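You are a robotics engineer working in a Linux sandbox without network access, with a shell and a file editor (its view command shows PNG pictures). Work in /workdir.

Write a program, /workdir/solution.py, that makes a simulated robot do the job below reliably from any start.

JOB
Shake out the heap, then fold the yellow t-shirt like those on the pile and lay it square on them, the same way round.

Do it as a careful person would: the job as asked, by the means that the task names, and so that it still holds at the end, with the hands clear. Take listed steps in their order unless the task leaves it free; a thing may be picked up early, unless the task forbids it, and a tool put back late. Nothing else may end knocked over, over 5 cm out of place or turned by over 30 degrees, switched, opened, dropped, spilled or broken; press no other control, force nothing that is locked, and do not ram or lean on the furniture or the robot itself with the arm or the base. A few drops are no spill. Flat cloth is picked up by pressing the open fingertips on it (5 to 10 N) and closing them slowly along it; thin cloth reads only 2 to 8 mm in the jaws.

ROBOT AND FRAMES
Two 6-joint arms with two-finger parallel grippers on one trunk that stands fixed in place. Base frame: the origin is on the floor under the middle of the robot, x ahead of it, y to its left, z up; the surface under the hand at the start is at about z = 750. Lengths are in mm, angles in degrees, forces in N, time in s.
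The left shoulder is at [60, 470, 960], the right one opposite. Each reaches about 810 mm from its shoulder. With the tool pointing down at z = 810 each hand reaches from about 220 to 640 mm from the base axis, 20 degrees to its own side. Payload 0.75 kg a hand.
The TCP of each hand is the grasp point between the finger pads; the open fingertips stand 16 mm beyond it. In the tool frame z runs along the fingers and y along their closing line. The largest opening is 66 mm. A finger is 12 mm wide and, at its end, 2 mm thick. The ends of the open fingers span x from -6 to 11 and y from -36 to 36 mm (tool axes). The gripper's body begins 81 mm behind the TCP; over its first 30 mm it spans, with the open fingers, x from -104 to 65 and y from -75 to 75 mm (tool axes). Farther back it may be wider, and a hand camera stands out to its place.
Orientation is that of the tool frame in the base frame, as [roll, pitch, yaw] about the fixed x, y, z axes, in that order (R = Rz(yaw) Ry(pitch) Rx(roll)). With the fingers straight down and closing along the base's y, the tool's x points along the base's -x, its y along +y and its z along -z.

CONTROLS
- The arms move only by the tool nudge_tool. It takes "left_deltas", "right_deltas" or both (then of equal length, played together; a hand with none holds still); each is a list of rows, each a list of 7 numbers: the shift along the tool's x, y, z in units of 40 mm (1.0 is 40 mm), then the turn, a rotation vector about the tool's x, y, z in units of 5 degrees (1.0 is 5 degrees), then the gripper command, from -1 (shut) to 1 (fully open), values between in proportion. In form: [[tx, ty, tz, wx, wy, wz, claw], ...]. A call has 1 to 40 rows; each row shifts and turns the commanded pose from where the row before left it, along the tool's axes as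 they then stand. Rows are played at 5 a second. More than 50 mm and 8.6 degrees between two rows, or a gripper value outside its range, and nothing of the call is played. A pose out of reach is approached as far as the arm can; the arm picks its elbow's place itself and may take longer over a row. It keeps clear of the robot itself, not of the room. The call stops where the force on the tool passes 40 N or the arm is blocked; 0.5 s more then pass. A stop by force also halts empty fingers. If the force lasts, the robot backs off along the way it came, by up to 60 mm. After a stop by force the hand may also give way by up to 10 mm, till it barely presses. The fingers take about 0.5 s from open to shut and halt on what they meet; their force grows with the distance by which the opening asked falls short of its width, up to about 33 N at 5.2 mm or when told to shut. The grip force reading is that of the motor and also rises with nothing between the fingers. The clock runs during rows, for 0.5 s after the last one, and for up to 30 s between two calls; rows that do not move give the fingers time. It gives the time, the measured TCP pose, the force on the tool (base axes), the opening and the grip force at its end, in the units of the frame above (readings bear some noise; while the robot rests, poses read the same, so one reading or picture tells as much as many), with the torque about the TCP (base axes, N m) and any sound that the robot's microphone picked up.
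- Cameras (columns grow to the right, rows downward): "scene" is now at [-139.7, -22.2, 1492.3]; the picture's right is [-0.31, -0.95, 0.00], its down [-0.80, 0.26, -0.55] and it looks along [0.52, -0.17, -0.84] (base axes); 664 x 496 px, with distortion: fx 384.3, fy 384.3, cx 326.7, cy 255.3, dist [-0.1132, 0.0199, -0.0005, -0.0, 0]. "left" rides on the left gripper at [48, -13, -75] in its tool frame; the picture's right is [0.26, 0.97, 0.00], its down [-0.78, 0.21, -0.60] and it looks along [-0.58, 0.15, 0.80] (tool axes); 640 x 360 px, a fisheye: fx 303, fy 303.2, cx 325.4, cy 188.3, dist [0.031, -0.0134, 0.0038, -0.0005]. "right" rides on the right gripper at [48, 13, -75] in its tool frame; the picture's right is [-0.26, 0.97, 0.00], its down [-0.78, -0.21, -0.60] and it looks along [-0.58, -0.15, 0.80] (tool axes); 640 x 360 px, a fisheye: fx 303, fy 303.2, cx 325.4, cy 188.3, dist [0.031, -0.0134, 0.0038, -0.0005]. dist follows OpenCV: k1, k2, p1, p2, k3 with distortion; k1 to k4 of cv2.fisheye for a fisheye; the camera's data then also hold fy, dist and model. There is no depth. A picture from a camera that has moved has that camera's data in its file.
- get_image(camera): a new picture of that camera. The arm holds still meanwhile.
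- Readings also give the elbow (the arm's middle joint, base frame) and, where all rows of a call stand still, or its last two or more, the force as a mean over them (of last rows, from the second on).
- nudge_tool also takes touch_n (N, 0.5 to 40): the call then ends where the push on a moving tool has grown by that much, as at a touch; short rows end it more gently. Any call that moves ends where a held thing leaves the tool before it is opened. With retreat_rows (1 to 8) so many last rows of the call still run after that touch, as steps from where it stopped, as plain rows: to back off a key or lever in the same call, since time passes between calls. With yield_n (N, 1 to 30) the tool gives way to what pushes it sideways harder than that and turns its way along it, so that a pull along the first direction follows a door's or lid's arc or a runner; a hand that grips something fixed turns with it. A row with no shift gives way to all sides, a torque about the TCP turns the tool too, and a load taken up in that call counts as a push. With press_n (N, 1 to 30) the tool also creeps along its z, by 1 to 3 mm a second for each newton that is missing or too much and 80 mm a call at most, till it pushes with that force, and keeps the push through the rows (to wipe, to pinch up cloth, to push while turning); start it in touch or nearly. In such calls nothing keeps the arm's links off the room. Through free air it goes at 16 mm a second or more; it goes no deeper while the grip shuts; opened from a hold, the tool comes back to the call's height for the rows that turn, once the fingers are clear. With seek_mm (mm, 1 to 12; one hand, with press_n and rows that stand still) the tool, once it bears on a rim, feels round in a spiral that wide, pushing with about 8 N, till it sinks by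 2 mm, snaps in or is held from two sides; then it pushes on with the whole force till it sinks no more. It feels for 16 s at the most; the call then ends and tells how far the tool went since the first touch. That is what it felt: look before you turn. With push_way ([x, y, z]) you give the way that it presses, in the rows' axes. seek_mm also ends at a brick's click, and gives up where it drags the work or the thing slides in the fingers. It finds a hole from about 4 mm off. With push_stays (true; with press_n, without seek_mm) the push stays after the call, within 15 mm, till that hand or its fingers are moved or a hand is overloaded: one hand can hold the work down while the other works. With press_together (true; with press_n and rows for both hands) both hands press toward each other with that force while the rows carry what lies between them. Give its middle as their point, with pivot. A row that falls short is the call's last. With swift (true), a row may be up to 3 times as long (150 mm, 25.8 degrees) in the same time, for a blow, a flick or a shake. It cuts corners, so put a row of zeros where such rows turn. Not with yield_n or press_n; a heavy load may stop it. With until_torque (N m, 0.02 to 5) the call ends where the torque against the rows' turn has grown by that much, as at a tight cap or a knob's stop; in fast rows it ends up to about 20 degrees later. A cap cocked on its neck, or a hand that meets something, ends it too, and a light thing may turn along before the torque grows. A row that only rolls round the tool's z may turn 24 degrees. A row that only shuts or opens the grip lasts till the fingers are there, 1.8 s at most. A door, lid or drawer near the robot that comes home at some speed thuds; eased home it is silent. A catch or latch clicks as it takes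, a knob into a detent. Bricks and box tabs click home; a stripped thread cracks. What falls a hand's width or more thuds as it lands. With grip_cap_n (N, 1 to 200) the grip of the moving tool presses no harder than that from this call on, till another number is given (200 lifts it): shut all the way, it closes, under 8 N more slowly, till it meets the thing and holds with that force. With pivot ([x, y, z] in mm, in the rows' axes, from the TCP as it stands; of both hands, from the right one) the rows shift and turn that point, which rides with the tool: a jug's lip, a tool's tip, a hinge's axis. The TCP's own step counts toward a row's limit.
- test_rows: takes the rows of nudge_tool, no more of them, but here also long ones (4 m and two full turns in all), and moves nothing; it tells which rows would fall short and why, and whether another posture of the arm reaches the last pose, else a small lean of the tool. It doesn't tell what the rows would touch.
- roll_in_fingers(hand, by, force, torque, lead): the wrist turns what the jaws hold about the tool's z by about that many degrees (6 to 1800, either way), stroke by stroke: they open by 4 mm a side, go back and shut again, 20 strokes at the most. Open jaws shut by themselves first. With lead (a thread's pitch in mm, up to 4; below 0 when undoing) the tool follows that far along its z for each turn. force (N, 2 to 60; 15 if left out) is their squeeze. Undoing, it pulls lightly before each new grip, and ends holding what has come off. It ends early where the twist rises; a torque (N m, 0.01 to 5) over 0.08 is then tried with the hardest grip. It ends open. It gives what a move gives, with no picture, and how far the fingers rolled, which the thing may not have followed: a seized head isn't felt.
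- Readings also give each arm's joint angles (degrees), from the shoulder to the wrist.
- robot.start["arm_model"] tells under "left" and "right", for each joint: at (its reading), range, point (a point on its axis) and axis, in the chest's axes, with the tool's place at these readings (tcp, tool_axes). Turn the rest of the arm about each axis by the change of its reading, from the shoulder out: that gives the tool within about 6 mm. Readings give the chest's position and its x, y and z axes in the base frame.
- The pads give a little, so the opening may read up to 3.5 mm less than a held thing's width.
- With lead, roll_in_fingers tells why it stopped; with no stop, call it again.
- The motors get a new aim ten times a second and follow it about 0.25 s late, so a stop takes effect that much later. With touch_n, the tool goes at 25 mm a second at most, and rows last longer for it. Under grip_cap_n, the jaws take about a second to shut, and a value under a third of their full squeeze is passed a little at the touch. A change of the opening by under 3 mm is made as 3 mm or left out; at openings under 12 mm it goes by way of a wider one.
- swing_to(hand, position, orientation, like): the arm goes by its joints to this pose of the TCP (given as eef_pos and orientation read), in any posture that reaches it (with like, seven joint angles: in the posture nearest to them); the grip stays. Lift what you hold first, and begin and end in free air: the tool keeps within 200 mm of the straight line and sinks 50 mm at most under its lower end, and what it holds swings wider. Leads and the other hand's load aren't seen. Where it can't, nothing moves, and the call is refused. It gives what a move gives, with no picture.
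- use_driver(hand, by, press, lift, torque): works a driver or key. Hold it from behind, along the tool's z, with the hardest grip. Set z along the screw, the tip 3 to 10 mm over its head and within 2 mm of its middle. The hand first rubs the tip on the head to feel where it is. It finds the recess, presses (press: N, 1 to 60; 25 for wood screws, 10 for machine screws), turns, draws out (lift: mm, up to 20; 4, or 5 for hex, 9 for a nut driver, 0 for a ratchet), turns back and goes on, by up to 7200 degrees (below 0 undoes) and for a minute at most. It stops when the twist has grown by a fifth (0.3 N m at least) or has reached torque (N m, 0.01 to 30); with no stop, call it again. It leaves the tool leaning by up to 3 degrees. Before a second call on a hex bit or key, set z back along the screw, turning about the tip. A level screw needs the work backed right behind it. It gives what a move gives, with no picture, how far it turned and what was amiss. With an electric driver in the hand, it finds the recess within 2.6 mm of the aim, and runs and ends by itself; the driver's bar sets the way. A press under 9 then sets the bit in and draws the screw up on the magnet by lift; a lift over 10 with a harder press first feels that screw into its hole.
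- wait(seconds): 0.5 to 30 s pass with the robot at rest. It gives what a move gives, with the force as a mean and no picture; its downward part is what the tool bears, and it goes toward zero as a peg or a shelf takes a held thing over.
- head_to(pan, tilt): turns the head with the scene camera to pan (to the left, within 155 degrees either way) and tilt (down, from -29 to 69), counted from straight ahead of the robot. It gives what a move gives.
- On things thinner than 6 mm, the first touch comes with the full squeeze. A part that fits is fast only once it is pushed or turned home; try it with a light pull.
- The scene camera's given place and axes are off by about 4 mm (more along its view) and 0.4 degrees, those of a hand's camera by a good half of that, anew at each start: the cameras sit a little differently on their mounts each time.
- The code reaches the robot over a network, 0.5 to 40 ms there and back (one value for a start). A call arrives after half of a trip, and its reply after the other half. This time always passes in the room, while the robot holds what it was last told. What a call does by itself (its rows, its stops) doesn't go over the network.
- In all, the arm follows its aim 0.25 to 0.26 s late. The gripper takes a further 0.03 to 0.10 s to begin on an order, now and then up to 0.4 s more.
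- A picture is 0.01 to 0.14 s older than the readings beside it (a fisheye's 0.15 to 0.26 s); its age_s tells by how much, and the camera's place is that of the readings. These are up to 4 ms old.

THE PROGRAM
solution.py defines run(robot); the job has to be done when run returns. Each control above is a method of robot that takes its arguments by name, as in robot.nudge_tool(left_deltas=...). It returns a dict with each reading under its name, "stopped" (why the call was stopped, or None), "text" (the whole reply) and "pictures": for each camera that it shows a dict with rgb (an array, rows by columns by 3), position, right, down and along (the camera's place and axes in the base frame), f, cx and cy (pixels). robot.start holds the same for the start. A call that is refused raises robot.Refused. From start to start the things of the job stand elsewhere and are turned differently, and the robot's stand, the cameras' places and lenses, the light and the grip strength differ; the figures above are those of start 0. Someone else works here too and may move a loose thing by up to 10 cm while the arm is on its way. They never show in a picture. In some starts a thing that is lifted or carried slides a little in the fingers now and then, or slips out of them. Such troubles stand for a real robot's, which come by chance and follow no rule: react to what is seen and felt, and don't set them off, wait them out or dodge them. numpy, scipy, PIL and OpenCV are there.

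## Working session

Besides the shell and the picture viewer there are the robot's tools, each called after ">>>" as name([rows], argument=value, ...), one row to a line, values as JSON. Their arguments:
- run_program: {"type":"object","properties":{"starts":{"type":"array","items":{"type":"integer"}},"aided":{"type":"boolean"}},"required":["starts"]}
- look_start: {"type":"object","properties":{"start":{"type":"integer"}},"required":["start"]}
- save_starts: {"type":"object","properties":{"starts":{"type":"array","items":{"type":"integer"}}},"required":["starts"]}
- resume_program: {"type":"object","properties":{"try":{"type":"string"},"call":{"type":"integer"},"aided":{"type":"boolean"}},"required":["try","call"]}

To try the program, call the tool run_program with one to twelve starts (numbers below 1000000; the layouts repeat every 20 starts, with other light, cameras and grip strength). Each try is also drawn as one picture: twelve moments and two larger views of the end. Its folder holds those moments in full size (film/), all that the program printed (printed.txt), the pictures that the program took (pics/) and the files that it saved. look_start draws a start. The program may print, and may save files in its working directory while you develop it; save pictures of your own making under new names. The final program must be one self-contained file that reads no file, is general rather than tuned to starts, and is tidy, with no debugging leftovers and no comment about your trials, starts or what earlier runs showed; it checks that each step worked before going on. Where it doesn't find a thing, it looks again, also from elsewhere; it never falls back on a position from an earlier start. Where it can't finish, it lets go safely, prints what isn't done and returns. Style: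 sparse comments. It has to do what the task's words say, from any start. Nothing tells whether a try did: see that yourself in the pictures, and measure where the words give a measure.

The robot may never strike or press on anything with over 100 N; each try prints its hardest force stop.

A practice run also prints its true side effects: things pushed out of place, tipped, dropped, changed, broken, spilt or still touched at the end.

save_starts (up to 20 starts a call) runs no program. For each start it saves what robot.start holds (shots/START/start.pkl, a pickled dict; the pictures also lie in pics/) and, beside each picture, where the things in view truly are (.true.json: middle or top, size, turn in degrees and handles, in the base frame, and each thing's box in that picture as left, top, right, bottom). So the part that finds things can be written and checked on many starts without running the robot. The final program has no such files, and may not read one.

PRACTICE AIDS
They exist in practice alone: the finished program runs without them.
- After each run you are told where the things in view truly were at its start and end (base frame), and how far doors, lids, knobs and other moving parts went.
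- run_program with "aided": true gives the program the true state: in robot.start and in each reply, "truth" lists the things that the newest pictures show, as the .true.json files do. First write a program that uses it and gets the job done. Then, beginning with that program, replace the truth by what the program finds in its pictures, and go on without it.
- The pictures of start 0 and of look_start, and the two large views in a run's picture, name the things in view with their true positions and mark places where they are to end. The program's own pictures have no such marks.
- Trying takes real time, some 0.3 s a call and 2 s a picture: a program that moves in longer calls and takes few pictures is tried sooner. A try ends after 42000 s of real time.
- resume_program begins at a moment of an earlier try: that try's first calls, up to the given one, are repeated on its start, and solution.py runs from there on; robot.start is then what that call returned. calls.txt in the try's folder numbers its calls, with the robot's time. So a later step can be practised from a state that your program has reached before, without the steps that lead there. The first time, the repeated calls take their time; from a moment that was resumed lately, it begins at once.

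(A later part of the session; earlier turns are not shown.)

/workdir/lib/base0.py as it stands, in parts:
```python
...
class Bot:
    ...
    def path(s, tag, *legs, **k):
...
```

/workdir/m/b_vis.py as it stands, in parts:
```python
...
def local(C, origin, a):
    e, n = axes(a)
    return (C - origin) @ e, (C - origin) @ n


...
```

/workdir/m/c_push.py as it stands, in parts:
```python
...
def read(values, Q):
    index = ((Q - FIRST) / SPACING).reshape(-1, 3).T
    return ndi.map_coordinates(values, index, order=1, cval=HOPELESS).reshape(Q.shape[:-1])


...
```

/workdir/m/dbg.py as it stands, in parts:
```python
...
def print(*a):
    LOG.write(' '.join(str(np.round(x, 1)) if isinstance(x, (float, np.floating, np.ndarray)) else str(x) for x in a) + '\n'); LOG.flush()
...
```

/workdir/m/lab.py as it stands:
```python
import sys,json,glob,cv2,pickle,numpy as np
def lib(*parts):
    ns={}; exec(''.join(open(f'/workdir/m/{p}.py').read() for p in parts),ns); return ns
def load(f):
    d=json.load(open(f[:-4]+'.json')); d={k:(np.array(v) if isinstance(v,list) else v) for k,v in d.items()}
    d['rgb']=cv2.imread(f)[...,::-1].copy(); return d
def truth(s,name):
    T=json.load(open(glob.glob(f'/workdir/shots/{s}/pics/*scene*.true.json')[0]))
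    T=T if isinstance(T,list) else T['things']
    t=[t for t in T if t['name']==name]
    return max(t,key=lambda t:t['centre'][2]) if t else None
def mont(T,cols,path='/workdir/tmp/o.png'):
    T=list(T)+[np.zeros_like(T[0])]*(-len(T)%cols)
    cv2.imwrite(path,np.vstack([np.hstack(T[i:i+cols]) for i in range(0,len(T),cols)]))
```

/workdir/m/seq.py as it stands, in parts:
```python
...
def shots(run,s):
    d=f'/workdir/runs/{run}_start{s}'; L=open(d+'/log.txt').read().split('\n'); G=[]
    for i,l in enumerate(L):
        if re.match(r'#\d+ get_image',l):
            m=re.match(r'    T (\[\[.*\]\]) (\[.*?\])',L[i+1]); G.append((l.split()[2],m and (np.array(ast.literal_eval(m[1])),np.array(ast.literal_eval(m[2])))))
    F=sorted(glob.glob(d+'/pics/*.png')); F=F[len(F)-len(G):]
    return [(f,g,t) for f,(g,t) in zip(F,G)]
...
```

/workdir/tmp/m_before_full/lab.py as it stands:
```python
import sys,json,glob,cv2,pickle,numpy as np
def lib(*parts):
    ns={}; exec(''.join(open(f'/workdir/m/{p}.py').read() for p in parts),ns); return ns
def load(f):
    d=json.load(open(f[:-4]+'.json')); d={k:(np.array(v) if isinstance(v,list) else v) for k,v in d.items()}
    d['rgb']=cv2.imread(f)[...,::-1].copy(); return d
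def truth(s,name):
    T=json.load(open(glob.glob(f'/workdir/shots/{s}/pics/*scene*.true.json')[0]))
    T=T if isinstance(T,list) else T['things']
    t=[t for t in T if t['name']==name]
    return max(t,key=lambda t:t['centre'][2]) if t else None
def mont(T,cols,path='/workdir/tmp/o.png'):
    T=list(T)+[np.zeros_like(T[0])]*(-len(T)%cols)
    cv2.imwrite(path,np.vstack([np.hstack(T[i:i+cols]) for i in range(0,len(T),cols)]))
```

View /workdir/tmp/o.png

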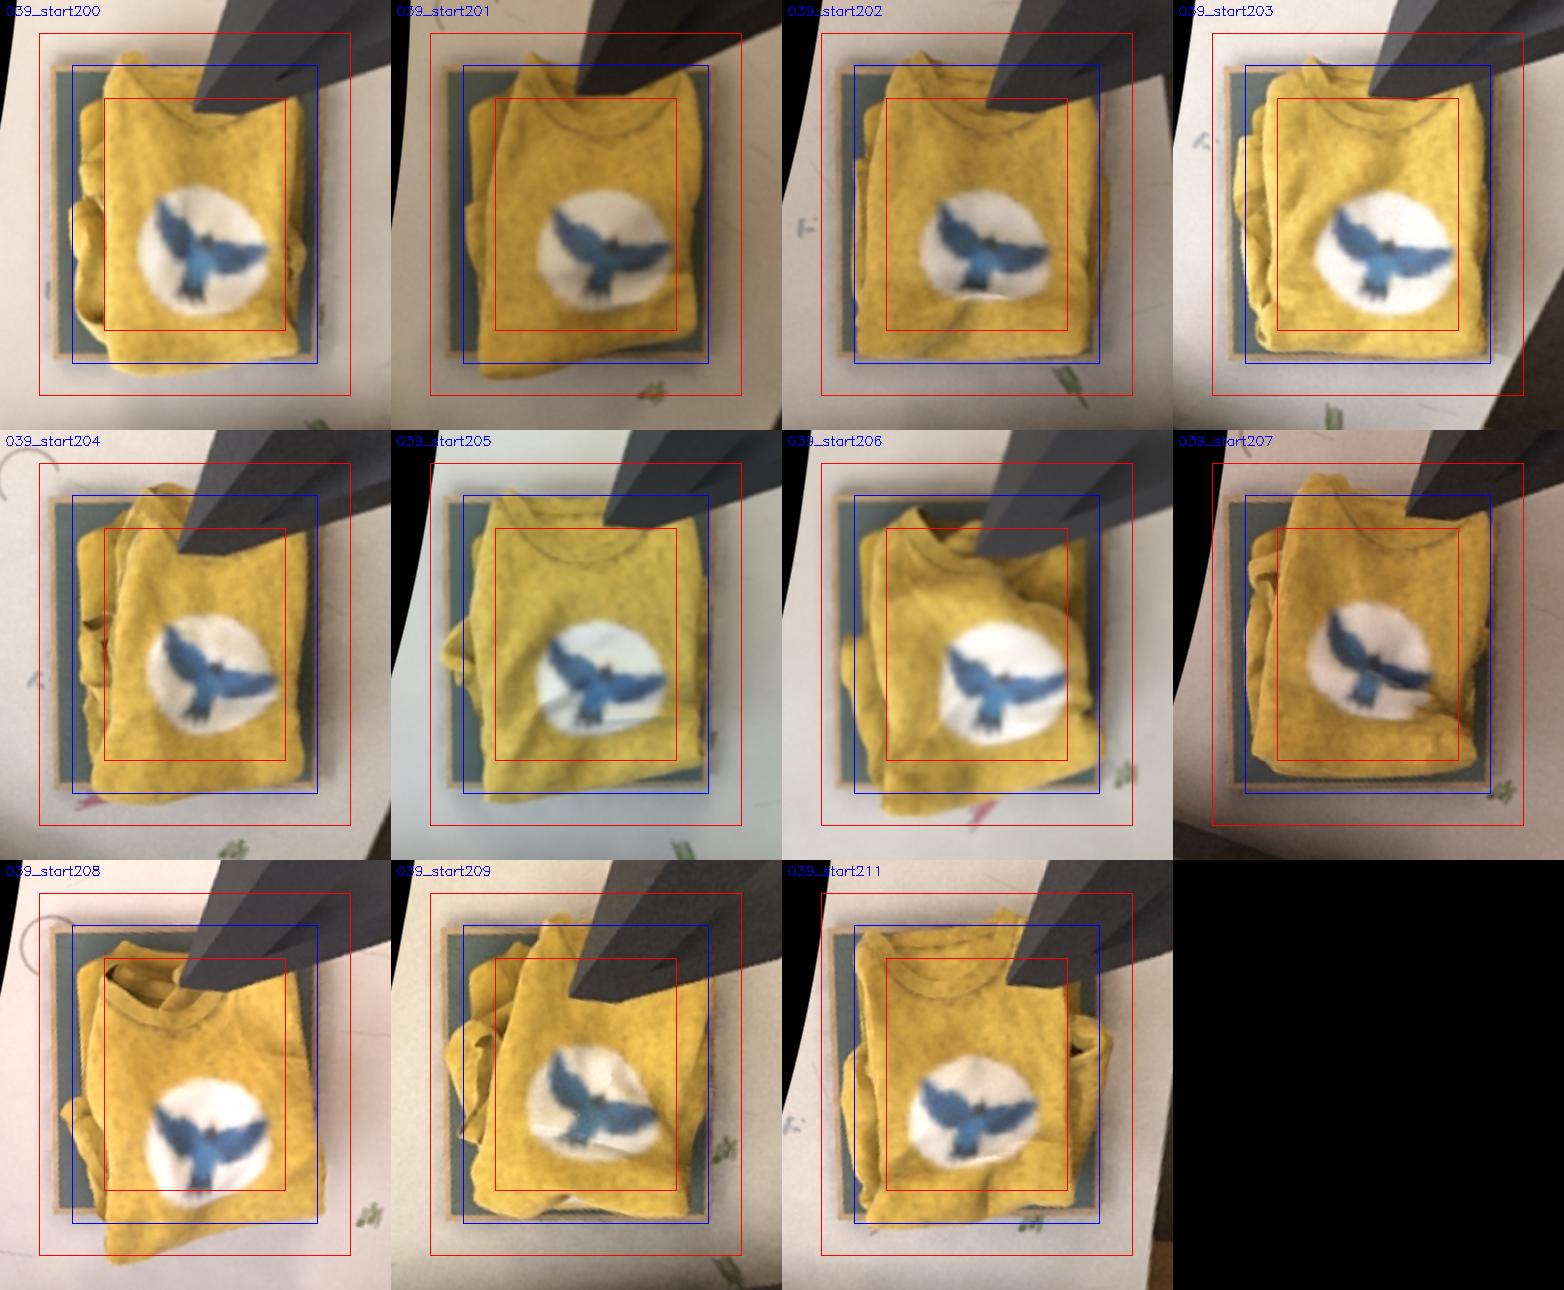

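```bash
cd /workdir; cat > m/stages.py <<'E'
"""true hem corners / sleeve ends / neck at each scene picture after the strip, in the frame of the shirt (table) or board"""
import sys,re; sys.path.insert(0,'/workdir/m')
from lab import *
n=lib('a_base','b_vis'); local=n['local']
A=lambda s:np.array(re.findall(r'-?\d+\.?\d*(?:e[-+]\d+)?',s),float)
for d in sorted(glob.glob(f'/workdir/runs/{sys.argv[1]}_start*')):
    L=open(d+'/log.txt').read().split('\n'); print(d.split('/')[-1])
    k=[i for i,l in enumerate(L) if l.startswith('strip')]
    if not k: continue
    s=A(L[k[-1]].split('[',2)[1]); fr=(s[:2],s[2]); b=None; seen=set()
    for i in range(k[-1]-2,len(L)):
        l=L[i]
        if l.startswith('board') and 'true [' in l: b=A(l.split('true')[1])
        if l.startswith('    T '):
            tag=L[i-1].split()[2]; a=A(l); own,neck=a[:12].reshape(4,3),a[12:15]
            if 'slide_board' in tag or 'survey' in tag and 'check' not in tag: continue
            f=(b[:2],b[2]) if b is not None and (tag.startswith('turn_onto') or 'check' in tag) else fr
            print('  %-28s'%tag[:28],' '.join(str(np.r_[local(q[:2],*f),q[2]].round().astype(int)).ljust(16) for q in [*own,neck]),'top',a[16])
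E
python3 m/stages.py 037 | head -90
```

```text
037_start100
  look<fold_half<twice.s       [ -4  37 769]    [  0 -37 769]    [-326  -34  775] [-341   39  764] [-420    1  752] top 787.0
  look<fold_half<twice.s       [ -8  39 925]    [ -7 -40 906]    [-254  -25  775] [-272   51  764] [-350    8  752] top 936.0
  look<fold_half<twice.s       [-324   57  769] [-283  -64  763] [-264  -31  767] [-272   50  762] [-350    9  752] top 808.0
  look<fold_half<twice.s       [-335   58  764] [-296  -62  764] [-274  -31  767] [-282   51  761] [-358   10  752] top 793.0
  look<packet_is_neat<fold_and [-334   58  764] [-295  -63  764] [-273  -32  767] [-281   51  762] [-358    9  752] top 794.0
  look<turn_onto_pile<twice.s  [-334   58  764] [-295  -63  764] [-273  -32  767] [-281   51  762] [-358    9  752] top 794.0
  turn_onto_pile<twice<fold_an [116  77 905]    [124 -69 931]    [121 -35 949]    [127  44 955]    [137   5 868]    top 1076.0
  turn_onto_pile<twice<fold_an [106  77 880]    [126 -69 898]    [120 -37 918]    [123  42 929]    [146   8 839]    top 1048.0
  turn_onto_pile<twice<fold_an [107  76 880]    [125 -69 898]    [120 -37 918]    [123  42 929]    [145   8 839]    top 1048.0
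  turn_onto_pile<twice<fold_an [ 41  74 830]    [ 74 -75 852]    [ 68 -42 870]    [ 71  42 879]    [106   4 805]    top 1002.0
  turn_onto_pile<twice<fold_an [ 28  80 810]    [ -3 -88 809]    [  9 -47 817]    [ 10  39 820]    [105  -6 805]    top 865.0
  survey<check_pile.s          [ 28  80 810]    [ -3 -89 807]    [  9 -46 816]    [ 10  39 821]    [104  -5 805]    top 855.0
  inspect.s                    [-212 -359  810] [-268 -521  807] [-250 -481  816] [-236 -397  821] [-150 -455  805] top 855.0
037_start101
037_start102
  look<fold_half<twice.s       [  3  24 767]    [  4 -26 772]    [-328  -46  779] [-344   35  763] [-416  -11  752] top 790.0
  look<fold_half<twice.s       [  0  28 917]    [ -9 -26 919]    [-238  -52  779] [-254   32  763] [-327  -17  752] top 945.0
  look<fold_half<twice.s       [-305   33  765] [-288  -49  764] [-243  -52  777] [-256   31  759] [-327  -17  752] top 806.0
  look<packet_is_neat<fold_and [-303   35  762] [-288  -52  763] [-241  -53  776] [-255   31  760] [-327  -17  752] top 799.0
  look<turn_onto_pile<twice.s  [-303   35  762] [-288  -52  763] [-241  -53  776] [-255   31  760] [-327  -17  752] top 799.0
  turn_onto_pile<twice<fold_an [124  70 883]    [121 -59 891]    [116 -31 943]    [133  42 929]    [139 -11 862]    top 1076.0
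  turn_onto_pile<twice<fold_an [130  75 854]    [122 -58 855]    [118 -30 907]    [138  46 898]    [142  -6 826]    top 1039.0
  turn_onto_pile<twice<fold_an [131  75 854]    [123 -58 855]    [118 -30 907]    [138  46 898]    [142  -6 826]    top 1039.0
  turn_onto_pile<twice<fold_an [ 85  76 808]    [ 85 -65 808]    [ 70 -34 856]    [ 87  47 847]    [119 -12 782]    top 991.0
  turn_onto_pile<twice<fold_an [ 71  84 812]    [ 55 -72 810]    [ 20 -33 818]    [ 58  43 814]    [120 -19 800]    top 861.0
  survey<check_pile.s          [ 71  86 811]    [ 56 -72 810]    [ 19 -34 817]    [ 59  43 814]    [119 -18 798]    top 844.0
  inspect.s                    [-133 -323  811] [-198 -468  810] [-220 -420  817] [-159 -360  814] [-120 -437  798] top 844.0
037_start103
037_start105
  look<fold_half<twice.s       [-15  20 763]    [-26 -22 772]    [-353  -39  766] [-333   63  763] [-436   -6  752] top 787.0
  look<fold_half<twice.s       [-43  24 907]    [-18 -16 899]    [-287  -30  766] [-271   75  763] [-372    0  752] top 921.0
  look<fold_half<twice.s       [-339   38  774] [-286  -61  761] [-292  -30  763] [-275   75  760] [-372    0  752] top 821.0
  look<fold_half<twice.s       [-363   36  766] [-306  -62  760] [-310  -33  762] [-296   73  760] [-389   -4  752] top 803.0
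  look<packet_is_neat<fold_and [-361   39  766] [-307  -62  761] [-310  -33  763] [-295   73  760] [-389   -4  752] top 803.0
  look<turn_onto_pile<twice.s  [-361   39  766] [-307  -62  761] [-310  -33  763] [-295   73  760] [-389   -4  752] top 803.0
  turn_onto_pile<twice<fold_an [112  44 900]    [133 -63 919]    [119 -28 913]    [132  47 952]    [157  -1 851]    top 1076.0
  turn_onto_pile<twice<fold_an [111  40 878]    [137 -66 895]    [123 -31 890]    [133  43 930]    [165  -2 828]    top 1053.0
  turn_onto_pile<twice<fold_an [111  40 878]    [138 -66 895]    [123 -31 890]    [134  43 930]    [166  -2 829]    top 1053.0
  turn_onto_pile<twice<fold_an [ 51  40 820]    [ 85 -56 830]    [ 70 -25 829]    [ 71  44 869]    [123   2 777]    top 997.0
  turn_onto_pile<twice<fold_an [ 33  47 809]    [ 27 -67 814]    [ 47 -24 811]    [ 15  41 823]    [124  -4 793]    top 858.0
  survey<check_pile.s          [ 31  50 808]    [ 28 -66 813]    [ 46 -23 811]    [ 13  42 824]    [121   3 794]    top 853.0
  inspect.s                    [-219 -300  808] [-198 -414  813] [-189 -368  811] [-235 -311  824] [-121 -327  794] top 853.0
037_start106
  look<fold_half<twice.s       [  8  46 762]    [  9 -27 766]    [-344  -38  771] [-309   21  784] [-409   -4  753] top 792.0
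  look<fold_half<twice.s       [ -3  45 914]    [-15 -20 925]    [-263  -45  770] [-226   14  782] [-329   -8  753] top 949.0
  look<fold_half<twice.s       [-323   58  765] [-304  -57  771] [-261  -45  769] [-240   16  777] [-329   -9  752] top 806.0
  look<packet_is_neat<fold_and [-323   63  766] [-306  -58  766] [-261  -45  770] [-236   14  777] [-329   -9  752] top 801.0
  look<turn_onto_pile<twice.s  [-323   63  766] [-307  -58  764] [-261  -45  770] [-236   14  777] [-329   -9  752] top 795.0
  turn_onto_pile<twice<fold_an [115  86 877]    [112 -51 887]    [126 -31 927]    [100  41 948]    [141  -2 856]    top 1071.0
  turn_onto_pile<twice<fold_an [118  85 870]    [115 -51 875]    [128 -32 916]    [102  41 940]    [145  -1 847]    top 1060.0
  turn_onto_pile<twice<fold_an [118  85 870]    [116 -51 875]    [129 -32 916]    [102  41 940]    [146  -1 847]    top 1060.0
  turn_onto_pile<twice<fold_an [ 57  78 806]    [ 64 -64 826]    [ 80 -44 864]    [ 45  25 879]    [111 -18 806]    top 1010.0
  turn_onto_pile<twice<fold_an [ 47  96 806]    [ 37 -45 805]    [ 15 -29 824]    [-14  37 810]    [100  -8 805]    top 871.0
  survey<check_pile.s          [ 44 120 784]    [ 37 -44 805]    [ 15 -30 824]    [-15  37 810]    [ 98  -8 805]    top 850.0
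  inspect.s                    [-158 -250  784] [-223 -400  805] [-239 -379  824] [-242 -306  810] [-153 -389  805] top 850.0
037_start108
  look<fold_half<twice.s       [-17  30 764]    [-12 -29 770]    [-359  -36  770] [-339   97  756] [-436    1  752] top 794.0
  look<fold_half<twice.s       [-24  54 900]    [-10 -43 918]    [-286  -60  770] [-258   73  755] [-361  -17  752] top 951.0
  look<fold_half<twice.s       [-328   41  778] [-310  -42  765] [-284  -58  763] [-267   73  753] [-360  -19  752] top 810.0
  look<fold_half<twice.s       [-336   42  775] [-314  -40  761] [-288  -57  762] [-273   75  752] [-363  -21  752] top 808.0
  look<packet_is_neat<fold_and [-332   46  771] [-315  -45  760] [-287  -57  763] [-273   75  753] [-363  -21  752] top 808.0
  look<turn_onto_pile<twice.s  [-332   46  771] [-315  -45  760] [-287  -57  763] [-273   75  753] [-363  -21  752] top 808.0
  turn_onto_pile<twice<fold_an [101  74 907]    [129 -62 893]    [132 -34 922]    [129  97 948]    [154  17 855]    top 1082.0
  turn_onto_pile<twice<fold_an [102  65 885]    [129 -78 880]    [133 -48 908]    [129  89 926]    [153   1 837]    top 1068.0
  turn_onto_pile<twice<fold_an [102  65 885]    [130 -78 880]    [133 -48 908]    [131  89 926]    [153   1 837]    top 1068.0
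  turn_onto_pile<twice<fold_an [ 41  67 843]    [ 75 -65 819]    [ 78 -35 849]    [ 70  88 871]    [119  24 792]    top 1015.0
  turn_onto_pile<twice<fold_an [  8  66 805]    [ 47 -86 809]    [ 39 -44 805]    [ 19  82 807]    [120  21 800]    top 866.0
  survey<check_pile.s          [  8  66 805]    [ 48 -85 808]    [ 40 -43 805]    [ 21  83 806]    [122  21 798]    top 851.0
  inspect.s                    [-200 -299  805] [-139 -443  808] [-153 -402  805] [-189 -280  806] [ -81 -326  798] top 851.0
037_start112
  look<fold_half<twice.s       [-37 -13 776]    [-21 -12 767]    [-341  -39  770] [-331   81  775] [-433   -8  752] top 792.0
  look<fold_half<twice.s       [-43  -4 879]    [-15 -25 890]    [-285  -27  770] [-284   97  777] [-378   -3  752] top 915.0
  look<fold_half<twice.s       [-325    8  767] [-301  -48  762] [-298  -32  759] [-299   82  791] [-380   -4  752] top 811.0
  look<fold_half<twice.s       [-343   11  764] [-316  -47  760] [-311  -30  759] [-315   82  790] [-391   -2  752] top 811.0
  look<packet_is_neat<fold_and [-341   13  766] [-314  -47  760] [-311  -30  759] [-307   89  785] [-391   -2  752] top 807.0
  look<turn_onto_pile<twice.s  [-341   13  766] [-314  -47  760] [-311  -30  759] [-307   89  785] [-391   -2  752] top 807.0
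  turn_onto_pile<twice<fold_an [108   8 896]    [114 -83 912]    [120 -30 901]    [120  45 895]    [166 -41 841]    top 1068.0
  turn_onto_pile<twice<fold_an [108  11 882]    [118 -82 898]    [122 -28 886]    [120  48 882]    [170 -38 828]    top 1055.0
  turn_onto_pile<twice<fold_an [108  11 882]    [117 -83 898]    [122 -28 886]    [120  48 882]    [170 -38 828]    top 1055.0
  turn_onto_pile<twice<fold_an [ 47  14 838]    [ 74 -69 841]    [ 76 -17 834]    [ 59  53 837]    [130 -15 781]    top 1004.0
  turn_onto_pile<twice<fold_an [ 25  16 815]    [  0 -70 805]    [ 59 -25 805]    [ 43  46 804]    [124 -21 789]    top 858.0
  survey<check_pile.s          [ 21  17 812]    [ -2 -71 805]    [ 53 -25 806]    [ 42  46 804]    [119 -14 798]    top 855.0
  inspect.s                    [-254 -229  812] [-230 -317  805] [-205 -249  806] [-250 -193  804] [-153 -207  798] top 855.0
037_start114
  look<fold_half<twice.s       [  1  27 762]    [  7 -34 766]    [-328  -74  777] [-309   59  762] [-416    3  763] top 791.0
  look<fold_half<twice.s       [ -1  29 893]    [-13 -31 898]    [-262  -87  777] [-242   56  762] [-350   -4  752] top 928.0
  look<fold_half<twice.s       [-317   36  770] [-316  -64  765] [-279  -90  759] [-246   58  762] [-351   -4  752] top 802.0
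  look<packet_is_neat<fold_and [-317   38  771] [-317  -64  764] [-279  -89  761] [-245   57  762] [-351   -4  752] top 795.0
  look<turn_onto_pile<twice.s  [-317   38  771] [-317  -64  764] [-279  -89  761] [-245   57  762] [-351   -4  752] top 795.0
```

```bash
cd /workdir; for r in $(ls runs | cut -c1-3 | uniq); do d=$(ls -d runs/${r}_* | head -1); echo "$r n=$(ls -d runs/${r}_* | wc -l) $(basename $d): $(grep -oE '^ *def [a-z_0-9]+' $d/solution.py | awk '{print $2}' | grep -vE '^(dirv|axes|heading|wrap|turned|v3|rot|blend|tool|sideways|dipped|radial|reachable|fit|distance|outward|__init__|pose|lag|width|picture|steps|move|holds|softness|press|park|withdraw|by|goal|each|project|sample|to_xy|to_px|top_view|table_mask|yellow|corners|shirt_mask|outline|edge_points|height|cloth_or_ground|find_tip|hand_offset|seen|residual|far_ends|third_corner|find_hem|cover|end_corners|hem_corners|side_points|sleeve_tips|strip_frame|collar|packet_frame|local|half_width|motif|lookup|ring|placed|around|find_board|compose|stroke_table|clearance|at|clearance_of|can_push|off_radial|read|stretch_of_left|astray|back|near|aside|strokes|plan|stroke|print|__getattr__|call|lie|thing|true|inspect|layout|choose|run|pair|other|survey|look|hover|line_up|pinch|take|take_tips|still_held|stretch|set_down|twice|draw_in|hang|shake_by_hem|spread|edge|turn_in|fold_side|tuck_in)$' | tr '\n' ' ' | cut -c1-260)"; done
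```

```text
002 n=1 002_start10: 
003 n=1 003_start0: 
004 n=3 004_start0: ori need shirt path snap both 
005 n=8 005_start0: unit ang ori need err shirt path snap release shake 
006 n=12 006_start0: unit ang ori need lean err shirt path snap release shake balanced rect body_frame sleeve_fold hem_fold 
007 n=3 007_start11: unit ang ori need lean err shirt path snap release shake balanced rect body_frame shove 
008 n=12 008_start0: unit ang ori need lean err shirt path snap release shake balanced rect body_frame start_no true_pile within least_pitch shift nip step step flap_legs flap edge_at sleeve_at both 
009 n=1 009_start3: unit ang ori need lean err shirt path snap release shake balanced rect body_frame start_no true_pile within least_pitch shift nip step step flap_legs flap edge_at sleeve_at both see parked half_fold 
010 n=1 010_start15: unit ang ori need lean err shirt path snap release shake balanced rect body_frame start_no true_pile within least_pitch shift nip step step flap_legs flap edge_at sleeve_at both see parked half_fold 
011 n=1 011_start3: unit ang ori need lean err shirt path snap release shake balanced rect body_frame start_no true_pile within least_pitch shift nip step step flap_legs flap edge_at sleeve_at both options miss plan_stroke push_pose board_pose slide_board dock see parked leaning 
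012 n=1 012_start3: rows strokes_from miss plan_stroke dock slide_board over fold_half turn_over 
013 n=1 013_start3: rows strokes_from miss plan_stroke dock slide_board over fold_half turn_over 
014 n=1 014_start3: rows strokes_from miss plan_stroke dock slide_board over fold_half turn_over 
015 n=1 015_start3: rows strokes_from miss plan_stroke dock slide_board over fold_half turn_over hand 
016 n=1 016_start3: rows strokes_from miss plan_stroke dock slide_board over lay_on_pile hand 
017 n=1 017_start3: rows strokes_from miss plan_stroke dock slide_board over lay_on_pile hand 
018 n=1 018_start3: strokes_from miss plan_stroke dock slide_board over lay_on_pile hand 
019 n=1 019_start3: strokes_from miss plan_stroke dock slide_board over lay_on_pile hand 
020 n=1 020_start3: strokes_from miss plan_stroke dock slide_board over take_sides let_go_sides fold_half turn_over 
021 n=1 021_start3: strokes_from miss plan_stroke dock slide_board over take_sides let_go_sides fold_half turn_over 
022 n=1 022_start3: strokes_from miss plan_stroke dock slide_board over take_sides let_go_sides fold_half turn_over 
023 n=1 023_start3: strokes_from miss plan_stroke dock slide_board over take_sides let_go_sides fold_half turn_over hand 
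024 n=1 024_start3: strokes_from miss plan_stroke dock slide_board over take_sides let_go_sides fold_half turn_over hand 
025 n=12 025_start0: strokes_from miss plan_stroke places dock slide_board make_room push_back hang_by_ends fold_half turn_onto_pile hand do 
026 n=1 026_start3: strokes_from miss plan_stroke places dock slide_board make_room push_back hang_by_ends fold_half turn_onto_pile hand do 
027 n=1 027_start3: strokes_from miss plan_stroke places dock slide_board make_room push_back hang_by_ends fold_half turn_onto_pile hand do 
028 n=1 028_start10: strokes_from miss plan_stroke places dock slide_board make_room push_back hang_by_ends fold_half turn_onto_pile hand do 
029 n=12 029_start11: strokes_from plan_stroke miss awkwardness slide_board make_room cost bring_near push_back hang_by_ends flat_frame within_reach fold_half turn_onto_pile hand do 
030 n=6 030_start11: strokes_from plan_stroke miss awkwardness slide_board make_room cost bring_near push_back hang_by_ends flat_frame within_reach fold_half turn_onto_pile hand do 
031 n=12 031_start0: strokes_from plan_stroke miss awkwardness slide_board make_room cost bring_near push_back hang_by_ends flat_frame within_reach fold_half turn_onto_pile hand do upright to_board carry measure hem_grip both singly sleeve hem 
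032 n=12 032_start11: strokes_from plan_stroke miss awkwardness slide_board make_room cost bring_near push_back to_board hang_by_ends flat_frame within_reach carry_in fold_sides fold_half turn_onto_pile hand do 
033 n=12 033_start0: strokes_from plan_stroke miss awkwardness slide_board make_room cost bring_near push_back to_board hang_by_ends flat_frame within_reach carry_in fold_sides fold_half turn_onto_pile hand do here tell 
034 n=12 034_start11: strokes_from plan_stroke miss awkwardness slide_board make_room cost bring_near push_back to_board hang_by_ends flat_frame within_reach fold_half turn_onto_pile hand do 
035 n=12 035_start0: strokes_from plan_stroke miss awkwardness slide_board make_room cost bring_near push_back to_board hang_by_ends flat_frame within_reach fold_half turn_onto_pile hand do here tell 
036 n=12 036_start0: strokes_from plan_stroke miss too_far awkwardness slide_board make_room cost bring_near push_back to_board hang_by_ends shake shake_by_collar within_reach fold_half packet_is_neat turn_onto_pile hand make_up check_pile fold_and_lay 
037 n=12 037_start100: within_reach lies_flat slide_board bring_near push_back to_board fold_half packet_is_neat turn_onto_pile hand make_up check_pile fold_and_lay 
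038 n=12 038_start100: within_reach lies_flat slide_board bring_near push_back to_board fold_half packet_is_neat turn_onto_pile hand make_up check_pile fold_and_lay stroke2 
039 n=12 039_start200: within_reach lies_flat slide_board bring_near push_back to_board fold_half packet_is_neat turn_onto_pile hand make_up check_pile fold_and_lay grep: runs/002_start10/solution.py: No such file or directory
```

```bash
cd /workdir; for r in 013 018 021; do echo "=== $r"; python3 - <<E
import re
s=open('runs/${r}_start3/solution.py').read()
for m in re.finditer(r'\n    def (turn_over|lay_on_pile|take_sides|let_go_sides)\(.*?(?=\n    def |\ndef )',s,re.S): print(m[0][:2300])
E
done
```

```text
=== 013

    def turn_over(self, w=56, inset=20):
        arms = self.arms
        C = self.look(24); pc, pa = self.pile[:2], self.pile[2]
        c, a = packet_frame(C, 0); e, n = axes(a); u, v = local(C, c, a)
        end = np.median(u[(u > 60) & (abs(v) < 60)])
        hw = {h: half_width(u, SIDE[h] * v, end - 165) for h in HANDS}
        top = {h: u[abs(SIDE[h] * v - hw[h] + inset) < 6].min() for h in HANDS}
        print('packet', c, a, 'end', end, 'hw', list(hw.values()), 'top', list(top.values()))
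        G = {h: c + (top[h] + w / 2 - 9) * e + SIDE[h] * (hw[h] - inset) * n for h in HANDS}
        G = self.pinch({h: (G[h], tool(a - SIDE[h] * 90, 28, -SIDE[h] * 8)) for h in HANDS}, w)
        arms.picture('left'); arms.picture('right')
        if min(arms.width(h) for h in HANDS) < 1: raise Trouble('empty')
        mid = (G['left'] + G['right']) / 2; half = (G['left'] - G['right']) @ n / 2
        L = end - np.mean(list(top.values())) - 38
        def at(m, yaw, z, k=0):
            return dict({h: fit(h, v3(m + SIDE[h] * half * dirv(yaw + 90), z), tool(yaw - SIDE[h] * 90, 28 if h == 'left' else 28 - 18 * k)) for h in HANDS}, step=36)
        arms.move(at(mid + 5 * e, a, 790), at(mid + .25 * L * e, a, 755 + .65 * L), at(mid + .7 * L * e, a, 765 + L), at(mid + .7 * L * e, a, 860 + L))
        arms.picture(); arms.picture('left')
        pe = dirv(pa); foot = pc - 118 * pe
        arc = lambda t, z0=815: (foot + L * np.sin(np.radians(t)) * pe, pa, z0 + L * np.cos(np.radians(t)), 1)
        arms.move(at(foot - 10 * pe, pa, 860 + L, 1), {}, {}, at(foot - 10 * pe, pa, 806 + L, 1))
        arms.picture()
        arms.move(*[at(*arc(t)) for t in (25, 50, 70, 87)])
        arms.picture(); arms.picture('left'); arms.picture('right')
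        arms.move(each(by(opening=30)), each(by(v3(25 * pe, 4)), step=14), each(by((0, 0, 60), back=30)))
        arms.park()
        arms.picture()

=== 018

    def lay_on_pile(self, w=54, inset=18):
        arms = self.arms
        C = self.look(14); pc, pa = self.pile[:2], self.pile[2]
        o, a = strip_frame(C); e, n = axes(a); u, v = local(C, o, a)
        top = np.percentile(u, 2)
        hw = {h: half_width(u, SIDE[h] * v, top + 40) for h in HANDS}
        print('strip', o, a, 'top', top, 'hw', np.array(list(hw.values())))
        G = {h: o + (top + 32) * e + SIDE[h] * (hw[h] - inset) * n for h in HANDS}
        def hand(h, yaw, tilt, roll):
            return tool(yaw - SIDE[h] * 90, tilt) @ rot([0, 0, 1], -SIDE[h] * (roll + 90 + (h == 'right') * max(roll - 80, 0)))
        G = self.pinch({h: (G[h], hand(h, a, {'left': 26, 'right': 19}[h], 0)) for h in HANDS}, w)
        arms.picture('left'); arms.picture('right')
        mid = (G['left'] + G['right']) / 2; half = (G['left'] - G['right']) @ n / 2 + 2
        L = 396
        def at(m, yaw, z, tilt, roll):
            return dict({h: fit(h, v3(m + SIDE[h] * half * dirv(yaw + 90), z), hand(h, yaw, tilt, roll)) for h in HANDS}, step=40)
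        arms.move(at(mid + 8 * e, a, 790, 26, 5), at(mid + 70 * e, a, 920, 45, 40), at(mid + 170 * e, a, 1080, 60, 60), at(mid + 200 * e, a, 840 + L, 65, 75))
        arms.picture()
        pe = dirv(pa); foot = pc + 78 * pe
        arms.move(at(foot, pa, 840 + L, 65, 75), {}, {})
        arms.picture(); arms.picture('left'); arms.picture('right')
        arms.move(at(foot - 4 * pe, pa, 806 + L, 65, 75), at(foot - 45 * pe, pa, 778 + L, 65, 75), at(pc - 112 * pe, pa, 804 + L - 180, 60, 80))
        arms.picture()
        R = 192
        arms.move(*[at(pc + (-108 + R * np.sin(np.radians(t))) * pe, pa, 824 + R * np.cos(np.radians(t)), 60 - t / 9, 80 + t * .52) for t in (20, 40, 60, 78, 90)])
        arms.picture(); arms.picture('left'); arms.picture('right')
        pn = dirv(pa + 90)
        arms.move(each(by((0, 0, 5), 22), rows=2), dict({h: by(v3(SIDE[h] * 42 * pn, 4)) for h in HANDS}, step=16), each(by((0, 0, 60), back=30)))
        arms.park()
        arms.picture()
        for h in HANDS:
            p = v3(pc + SIDE[h] * 130 * dirv(pa + 90), 900)
            arms.move({h: outward(h, p, 30, 66)}, swift=True); arms.picture(h); arms.park()

=== 021

    def take_sides(self, C, o, a, at, tilt, roll, w=54, inset=18):
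        e, n = axes(a); u, v = local(C, o, a)
        hw = {h: half_width(u, SIDE[h] * v, at) for h in HANDS}
        print('hw', np.array(list(hw.values())))
        G = self.pinch({h: (o + at * e + SIDE[h] * (hw[h] - inset) * n, sideways(h, a, tilt[h], roll)) for h in HANDS}, w)
        self.arms.picture('left'); self.arms.picture('right')
        return {h: G[h] - o - at * e for h in HANDS}, {h: (G[h] - o - at * e) @ n for h in HANDS}


    def let_go_sides(self, a):
        n = dirv(a + 90)
        self.arms.move(each(by((0, 0, 5), 22), rows=2), dict({h: by(v3(SIDE[h] * 42 * n, 4)) for h in HANDS}, step=16), each(by((0, 0, 60), back=30)))
        self.arms.park()


    def turn_over(self):
        arms = self.arms
        C = self.look(24); pc, pa = self.pile[:2], self.pile[2]
        c, a = packet_frame(C, 0); e, n = axes(a); u, v = local(C, c, a)
        top, end = u[abs(v) < 62].min(), np.median(u[(u > 60) & (abs(v) < 55)])
        grip = (self.hem - c) @ e + 2
        L = end - grip
        print('packet', c, a, 'top', top, 'end', end, 'grip', grip)
        _, V = self.take_sides(C, c, a, grip, {'left': 24, 'right': 19}, 0)
        def at(m, yaw, z, tilt, roll):
            return dict({h: fit(h, v3(m + (V[h] + SIDE[h] * 3) * dirv(yaw + 90), z), sideways(h, yaw, tilt, roll)) for h in HANDS}, step=36)
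        m = c + grip * e
        arms.move(at(m + 5 * e, a, 790, 26, 10), at(m + .25 * L * e, a, 755 + .65 * L, 50, 50), at(m + .7 * L * e, a, 765 + L, 62, 85), at(m + .7 * L * e, a, 835 + L, 62, 90))
        arms.picture()
        pe = dirv(pa); foot = pc - ((end - top) / 2 - 10) * pe
        arms.move(at(foot, pa, 835 + L, 62, 90), {}, {}, at(foot, pa, 803 + L, 62, 90))
        arms.picture(); arms.picture('left')
        R = L - 12
        arms.move(*[at(foot + R * np.sin(np.radians(t)) * pe, pa, 820 + (R - 5) * np.cos(np.radians(t)), 60 - t / 9, 90 + t) for t in (20, 40, 60, 78, 90)])
        arms.picture(); arms.picture('left'); arms.picture('right')
        self.let_go_sides(pa)
        arms.picture()
        for h in HANDS:
            p = v3(pc + SIDE[h] * 130 * dirv(pa + 90), 900)
            arms.move({h: outward(h, p, 30, 66)}, swift=True); arms.picture(h); arms.park()
```

```bash
cd /workdir; cat > m/tail.py <<'E'
"""python3 m/tail.py RUN starts tag:k ... : crops of raw scene pictures round the shirt (zoomed)"""
import sys,re; sys.path.insert(0,'/workdir/m')
from seq import *
T=[]; specs=[a.split(':') for a in sys.argv[3:]]
for s in sys.argv[2].split(','):
    S=shots(sys.argv[1],s); L=open(f'/workdir/runs/{sys.argv[1]}_start{s}/log.txt').read()
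    A=lambda s:np.array(re.findall(r'-?\d+\.?\d*',s),float)
    b=A(re.findall(r'^at hang .*?\] (\[.*\])',L,re.M)[-1]) if re.findall(r'^at hang .*?\] (\[.*\])',L,re.M) else np.array([355,-255,0])
    for tag,k,where in specs:
        m=[q for q in S if re.search(tag,q[1]) and q[1].endswith('.s')]; o=np.zeros((330,330,3),np.uint8)
        if -len(m)<=int(k)<len(m):
            pic=load(m[int(k)][0]); c={'t':[430,5,760],'p':[b[0],b[1],815],'h':[b[0]+80,b[1]+20,900]}[where]; u,v=n['project'](pic,np.array(c,float)); r={'t':70,'p':62,'h':82}[where]
            o=cv2.resize(cv2.getRectSubPix(np.ascontiguousarray(pic['rgb'][...,::-1]),(2*r,2*r),(float(u),float(v))),(330,330),interpolation=cv2.INTER_CUBIC)
        cv2.putText(o,s,(4,14),0,.5,(255,0,0),2); T.append(o)
mont(T,len(specs) if len(specs)>3 else 2*len(specs))
E
python3 m/tail.py 039 200,204,208,209,211 fold_half:0:t packet_is:0:t ^turn_onto:1:h ^turn_onto:2:h ^turn_onto:3:p push_back:0:p
```

```text
(no output)
```

View /workdir/tmp/o.png

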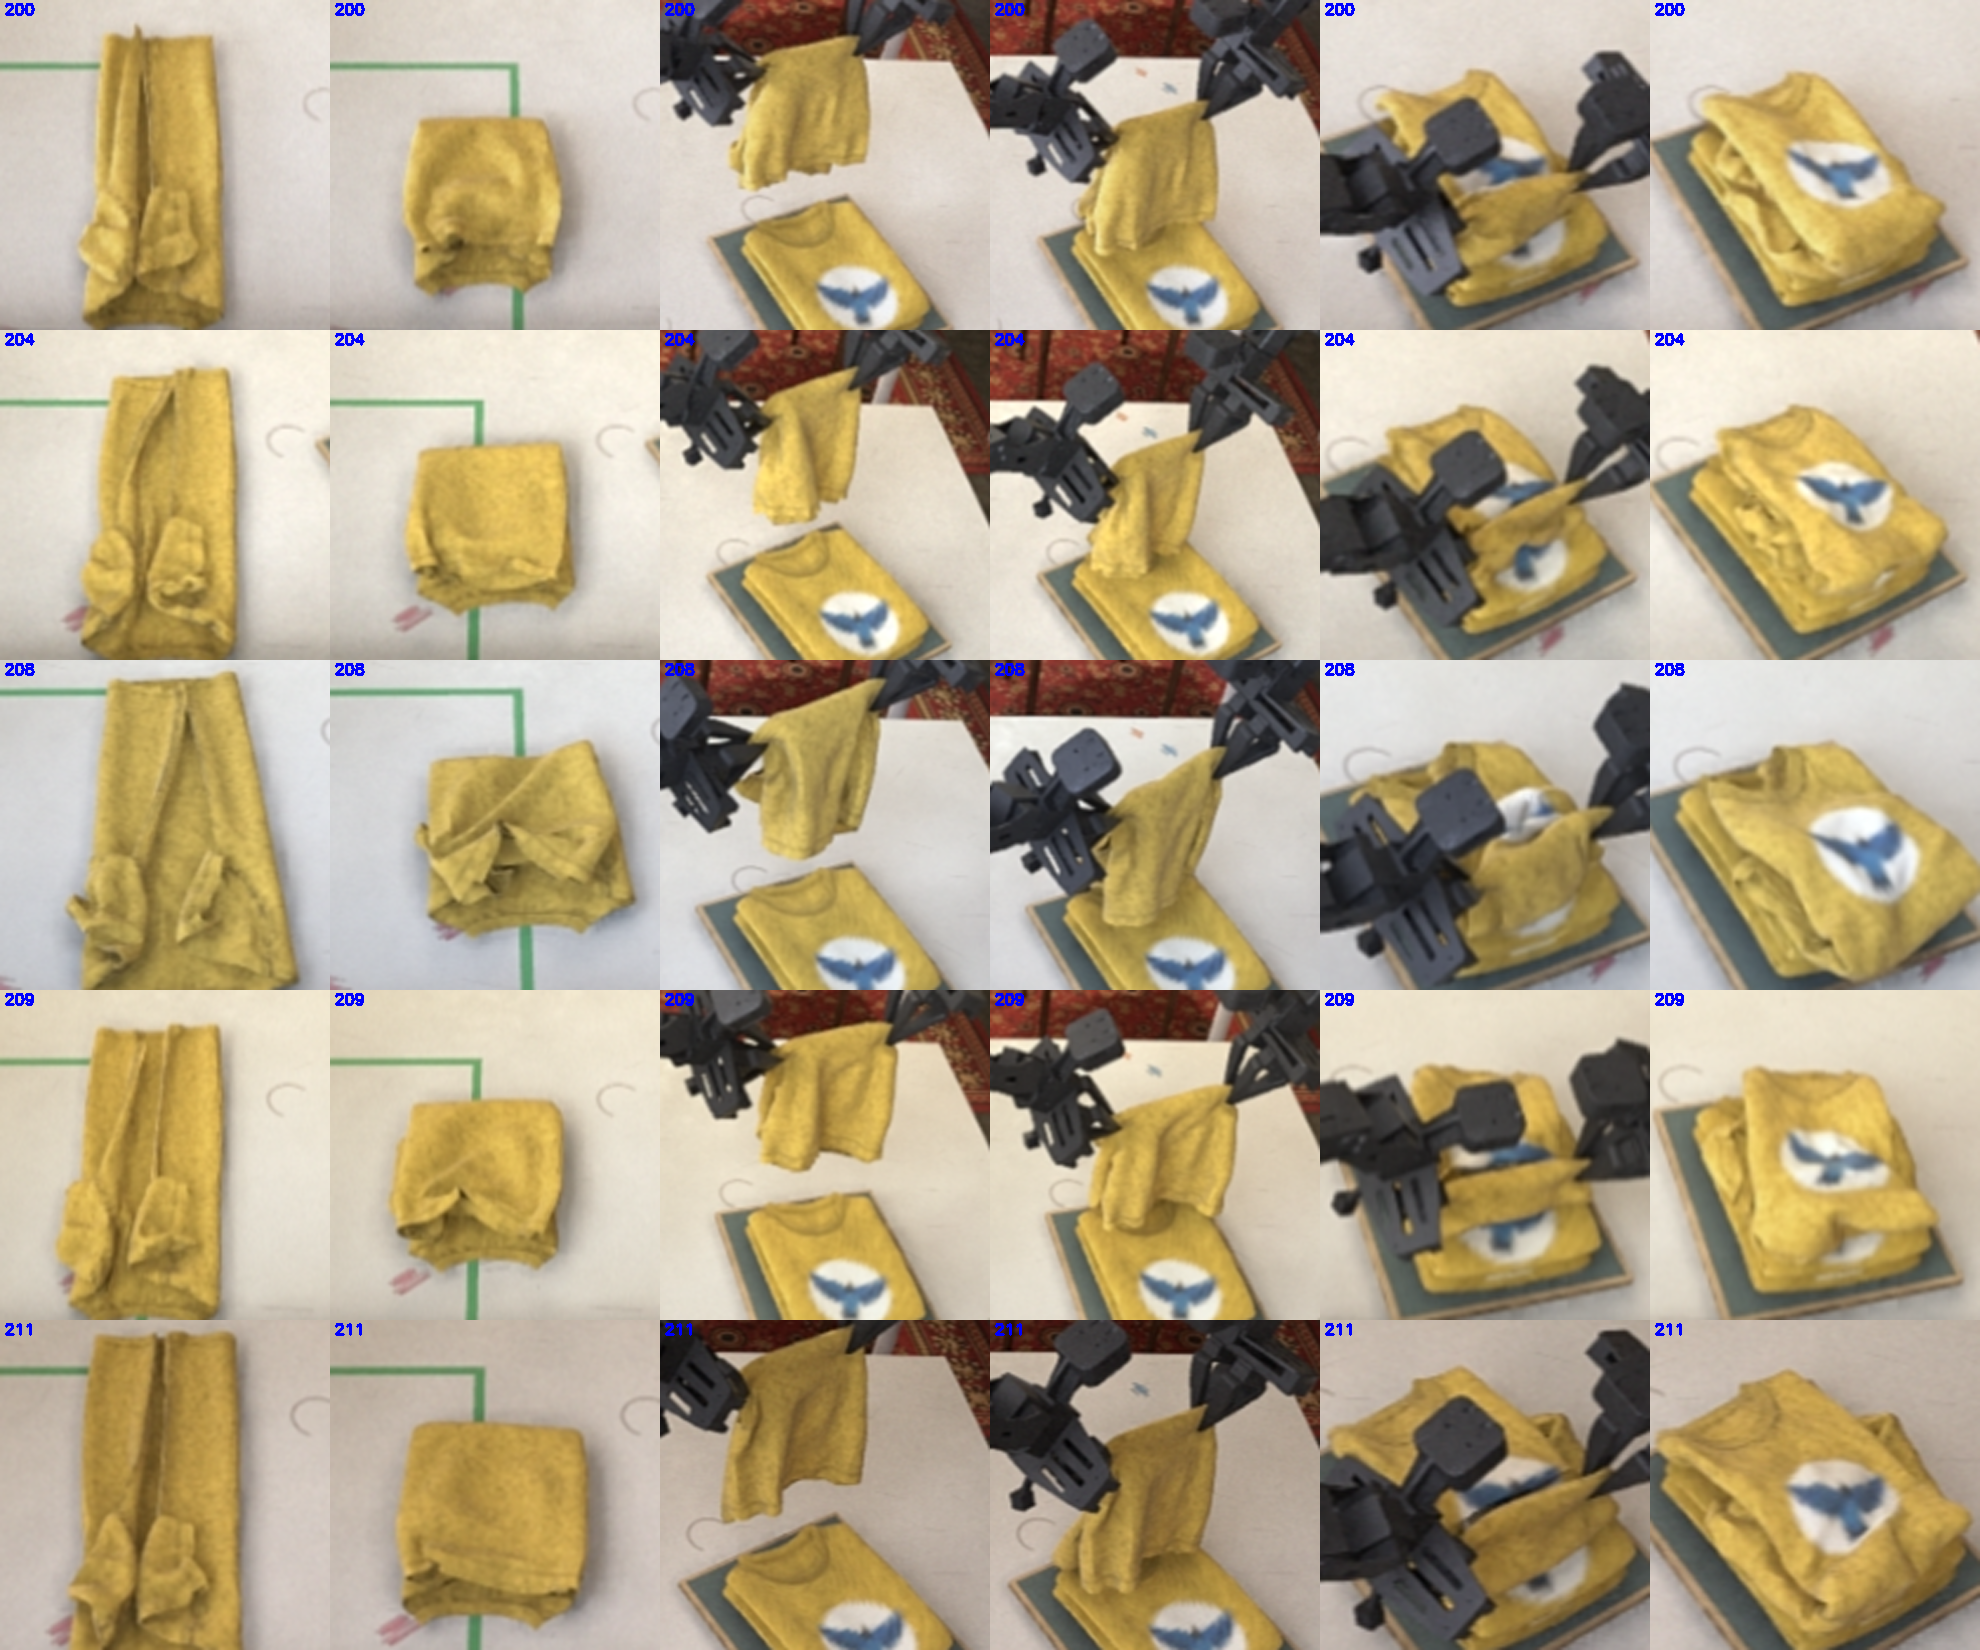

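```bash
cd /workdir; for s in 200 201 202 203 204 205 206 207 208 209 211; do echo "== $s $(grep -E '^packet' runs/039_start$s/log.txt | tail -1) $(grep -E '^at hang' runs/039_start$s/log.txt | tail -1)"; done; awk '/^packet/{p=1} p{print} /park<turn_onto/{if(p)exit}' runs/039_start205/log.txt | cut -c1-150; grep -n "" runs/039_start205/calls.txt | sed -n 95,125p | cut -c1-120
```

```text
== 200 packet [271.5  18.2] 0.5 held [213.8  49.8 218.2 -52.6] error [-5.   2.4 -5.6  1.5] at hang [ 396.  -273.    21.5] [ 396.  -273.    21.5]
== 201 packet [284.5   6.2] 0.9 held [207.8  63.6 203.1 -64.5] error [ 0.2 -6.9  5.3  1.1] at hang [ 406.  -285.    34.5] [ 405.  -285.    34.5]
== 202 packet [260.3 -29.2] 6.4 held [202.1  72.5 203.3 -68.6] error [ 0.4 -7.3  2.6 -0.4] at hang [ 342. -254.    7.] [ 342. -254.    7.]
== 203 packet [299.2   4.8] 6.3 held [201.6  64.5 202.1 -66.2] error [-0.3  1.4  1.6  3.8] at hang [ 369.  -250.     5.5] [ 369.  -250.     5.5]
== 204 packet [280.2   3.4] 1.7 held [205.7  63.1 206.2 -59.6] error [ 3.9 -3.6  1.5  5.8] at hang [ 415.  -272.    26.5] [ 415.  -272.    26.5]
== 205 packet [274.5  18. ] 2.5 held [212.8  71.9 210.1 -67.5] error [-4.3 -4.7 -3.1  5.7] at hang [ 419.  -275.    24.5] [ 419.  -275.    24.5]
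== 206 packet [284.1  -2.5] 6.8 held [208.3  70.2 207.9 -68.5] error [-2.9 -1.6 -1.8  1.4] at hang [ 464. -269.   27.] [ 464. -269.   27.]
== 207 packet [288.8  23.5] -1.3 held [206.6  64.9 217.  -64.5] error [-4.2  3.8 -3.1  8.3] at hang [ 359.  -251.     2.5] [ 359.  -251.     2.5]
== 208 packet [306.8 -40.2] 7.2 held [208.8  59.9 200.4 -63.7] error [ 6.6  0.9  0.7 -0.5] at hang [ 440.  -279.    20.5] [ 440.  -279.    20.5]
== 209 packet [286.4  21.2] -1.8 held [204.9  63.4 208.4 -62.7] error [ 8.5 -2.9  4.  -0.1] at hang [ 377.  -255.    10.5] [ 377.  -256.    10.5]
== 211 packet [281.4  17. ] -4.6 held [208.9  62.6 208.2 -58.9] error [-5.2 -0.2  1.   9.9] at hang [ 390. -281.   28.] [ 390. -280.   28.]
packet [274.5  18. ] 2.5 held [212.8  71.9 210.1 -67.5] error [-4.3 -4.7 -3.1  5.7]
#113 nudge_tool turn_onto_pile<twice<fold_and_lay dt 117 03:45 clock 147.2 stop None
    l [345, 96, 1051] lag [1, 0, -12] F [0, 1, -5] w 8.6 q [22, 68, -49]
    r [352, -47, 1051] lag [1, 1, -9] F [-1, 0, -4] w 7.4 q [15, 81, -44]
#114 nudge_tool turn_onto_pile<twice<fold_and_lay dt 139 03:47 clock 150.5 stop None
    l [502, -151, 1050] lag [1, 0, 2] F [2, -3, 3] w 8.2 q [20, 34, -25]
    r [565, -277, 1045] lag [-1, 4, 0] F [-12, -2, -4] w 7.3 q [19, 103, -98]
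#115 get_image turn_onto_pile<twice<fold_and_lay.s dt 5 03:48 clock None stop None
at hang [ 419.  -275.    24.5] [ 419.  -275.    24.5]
#116 nudge_tool turn_onto_pile<twice<fold_and_lay dt 50 03:48 clock 151.8 stop None
    l [504, -152, 1024] lag [3, 1, -5] F [-13, 17, -4] w 8.2 q [18, 35, -24]
    r [564, -277, 1026] lag [-2, 6, -1] F [-16, -2, -5] w 7.3 q [23, 104, -98]
#117 get_image turn_onto_pile<twice<fold_and_lay.s dt 3 03:48 clock None stop None
#118 nudge_tool turn_onto_pile<twice<fold_and_lay dt 55 03:49 clock 153.3 stop None
    l [450, -177, 975] lag [1, 0, -3] F [-9, 13, -2] w 8.1 q [11, 39, -14]
    r [514, -299, 968] lag [-1, 7, -10] F [12, 4, 1] w 7.3 q [22, 90, -105]
#119 get_image turn_onto_pile<twice<fold_and_lay.s dt 4 03:49 clock None stop None
#120 nudge_tool turn_onto_pile<twice<fold_and_lay dt 56 03:50 clock 154.7 stop None
    l [367, -215, 889] lag [1, 2, -4] F [-9, 19, -1] w 8.1 q [1, 40, 1]
    r [432, -339, 895] lag [0, 6, -4] F [9, 2, -2] w 7.3 q [26, 66, -121]
#121 nudge_tool turn_onto_pile<twice<fold_and_lay dt 59 03:51 clock 155.8 stop None
    l [327, -235, 836] lag [4, 1, 6] F [2, -3, 3] w 8.2 q [-9, 33, 12]
    r [389, -358, 828] lag [-1, 7, -2] F [8, 2, -2] w 7.3 q [32, 51, -134]
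#122 get_image turn_onto_pile<twice<fold_and_lay.s dt 3 03:51 clock None stop None
#123 nudge_tool turn_onto_pile<twice<fold_and_lay dt 89 03:53 clock 158.8 stop None
    l [256, -265, 915] lag [1, 2, -25] F [-2, 5, -4] w 64.2 q [0, 36, 12]
    r [316, -390, 935] lag [-6, 6, -5] F [0, 2, -4] w 64.2 q [22, 75, -122]
#124 nudge_tool park<turn_onto_pile<twice dt 6 03:53 clock 161.5 stop None
95:95 124.5 s get_image
96:96 124.6 s get_image
97:97 128.8 s nudge_tool
98:98 131.0 s nudge_tool
99:99 131.7 s nudge_tool
100:100 133.3 s nudge_tool
101:101 134.6 s nudge_tool
102:102 134.6 s get_image
103:103 134.8 s get_image
104:104 138.0 s nudge_tool
105:105 138.1 s get_image
106:106 138.1 s get_image
107:107 139.5 s nudge_tool
108:108 140.2 s nudge_tool
109:109 141.0 s nudge_tool
110:110 142.3 s nudge_tool
111:111 143.3 s nudge_tool
112:112 144.0 s nudge_tool
113:113 147.2 s nudge_tool
114:114 150.5 s nudge_tool
115:115 150.5 s get_image
116:116 151.8 s nudge_tool
117:117 151.8 s get_image
118:118 153.3 s nudge_tool
119:119 153.3 s get_image
120:120 154.7 s nudge_tool
121:121 155.8 s nudge_tool
122:122 155.8 s get_image
123:123 158.8 s nudge_tool
124:124 161.5 s nudge_tool
125:125 161.5 s get_image
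```

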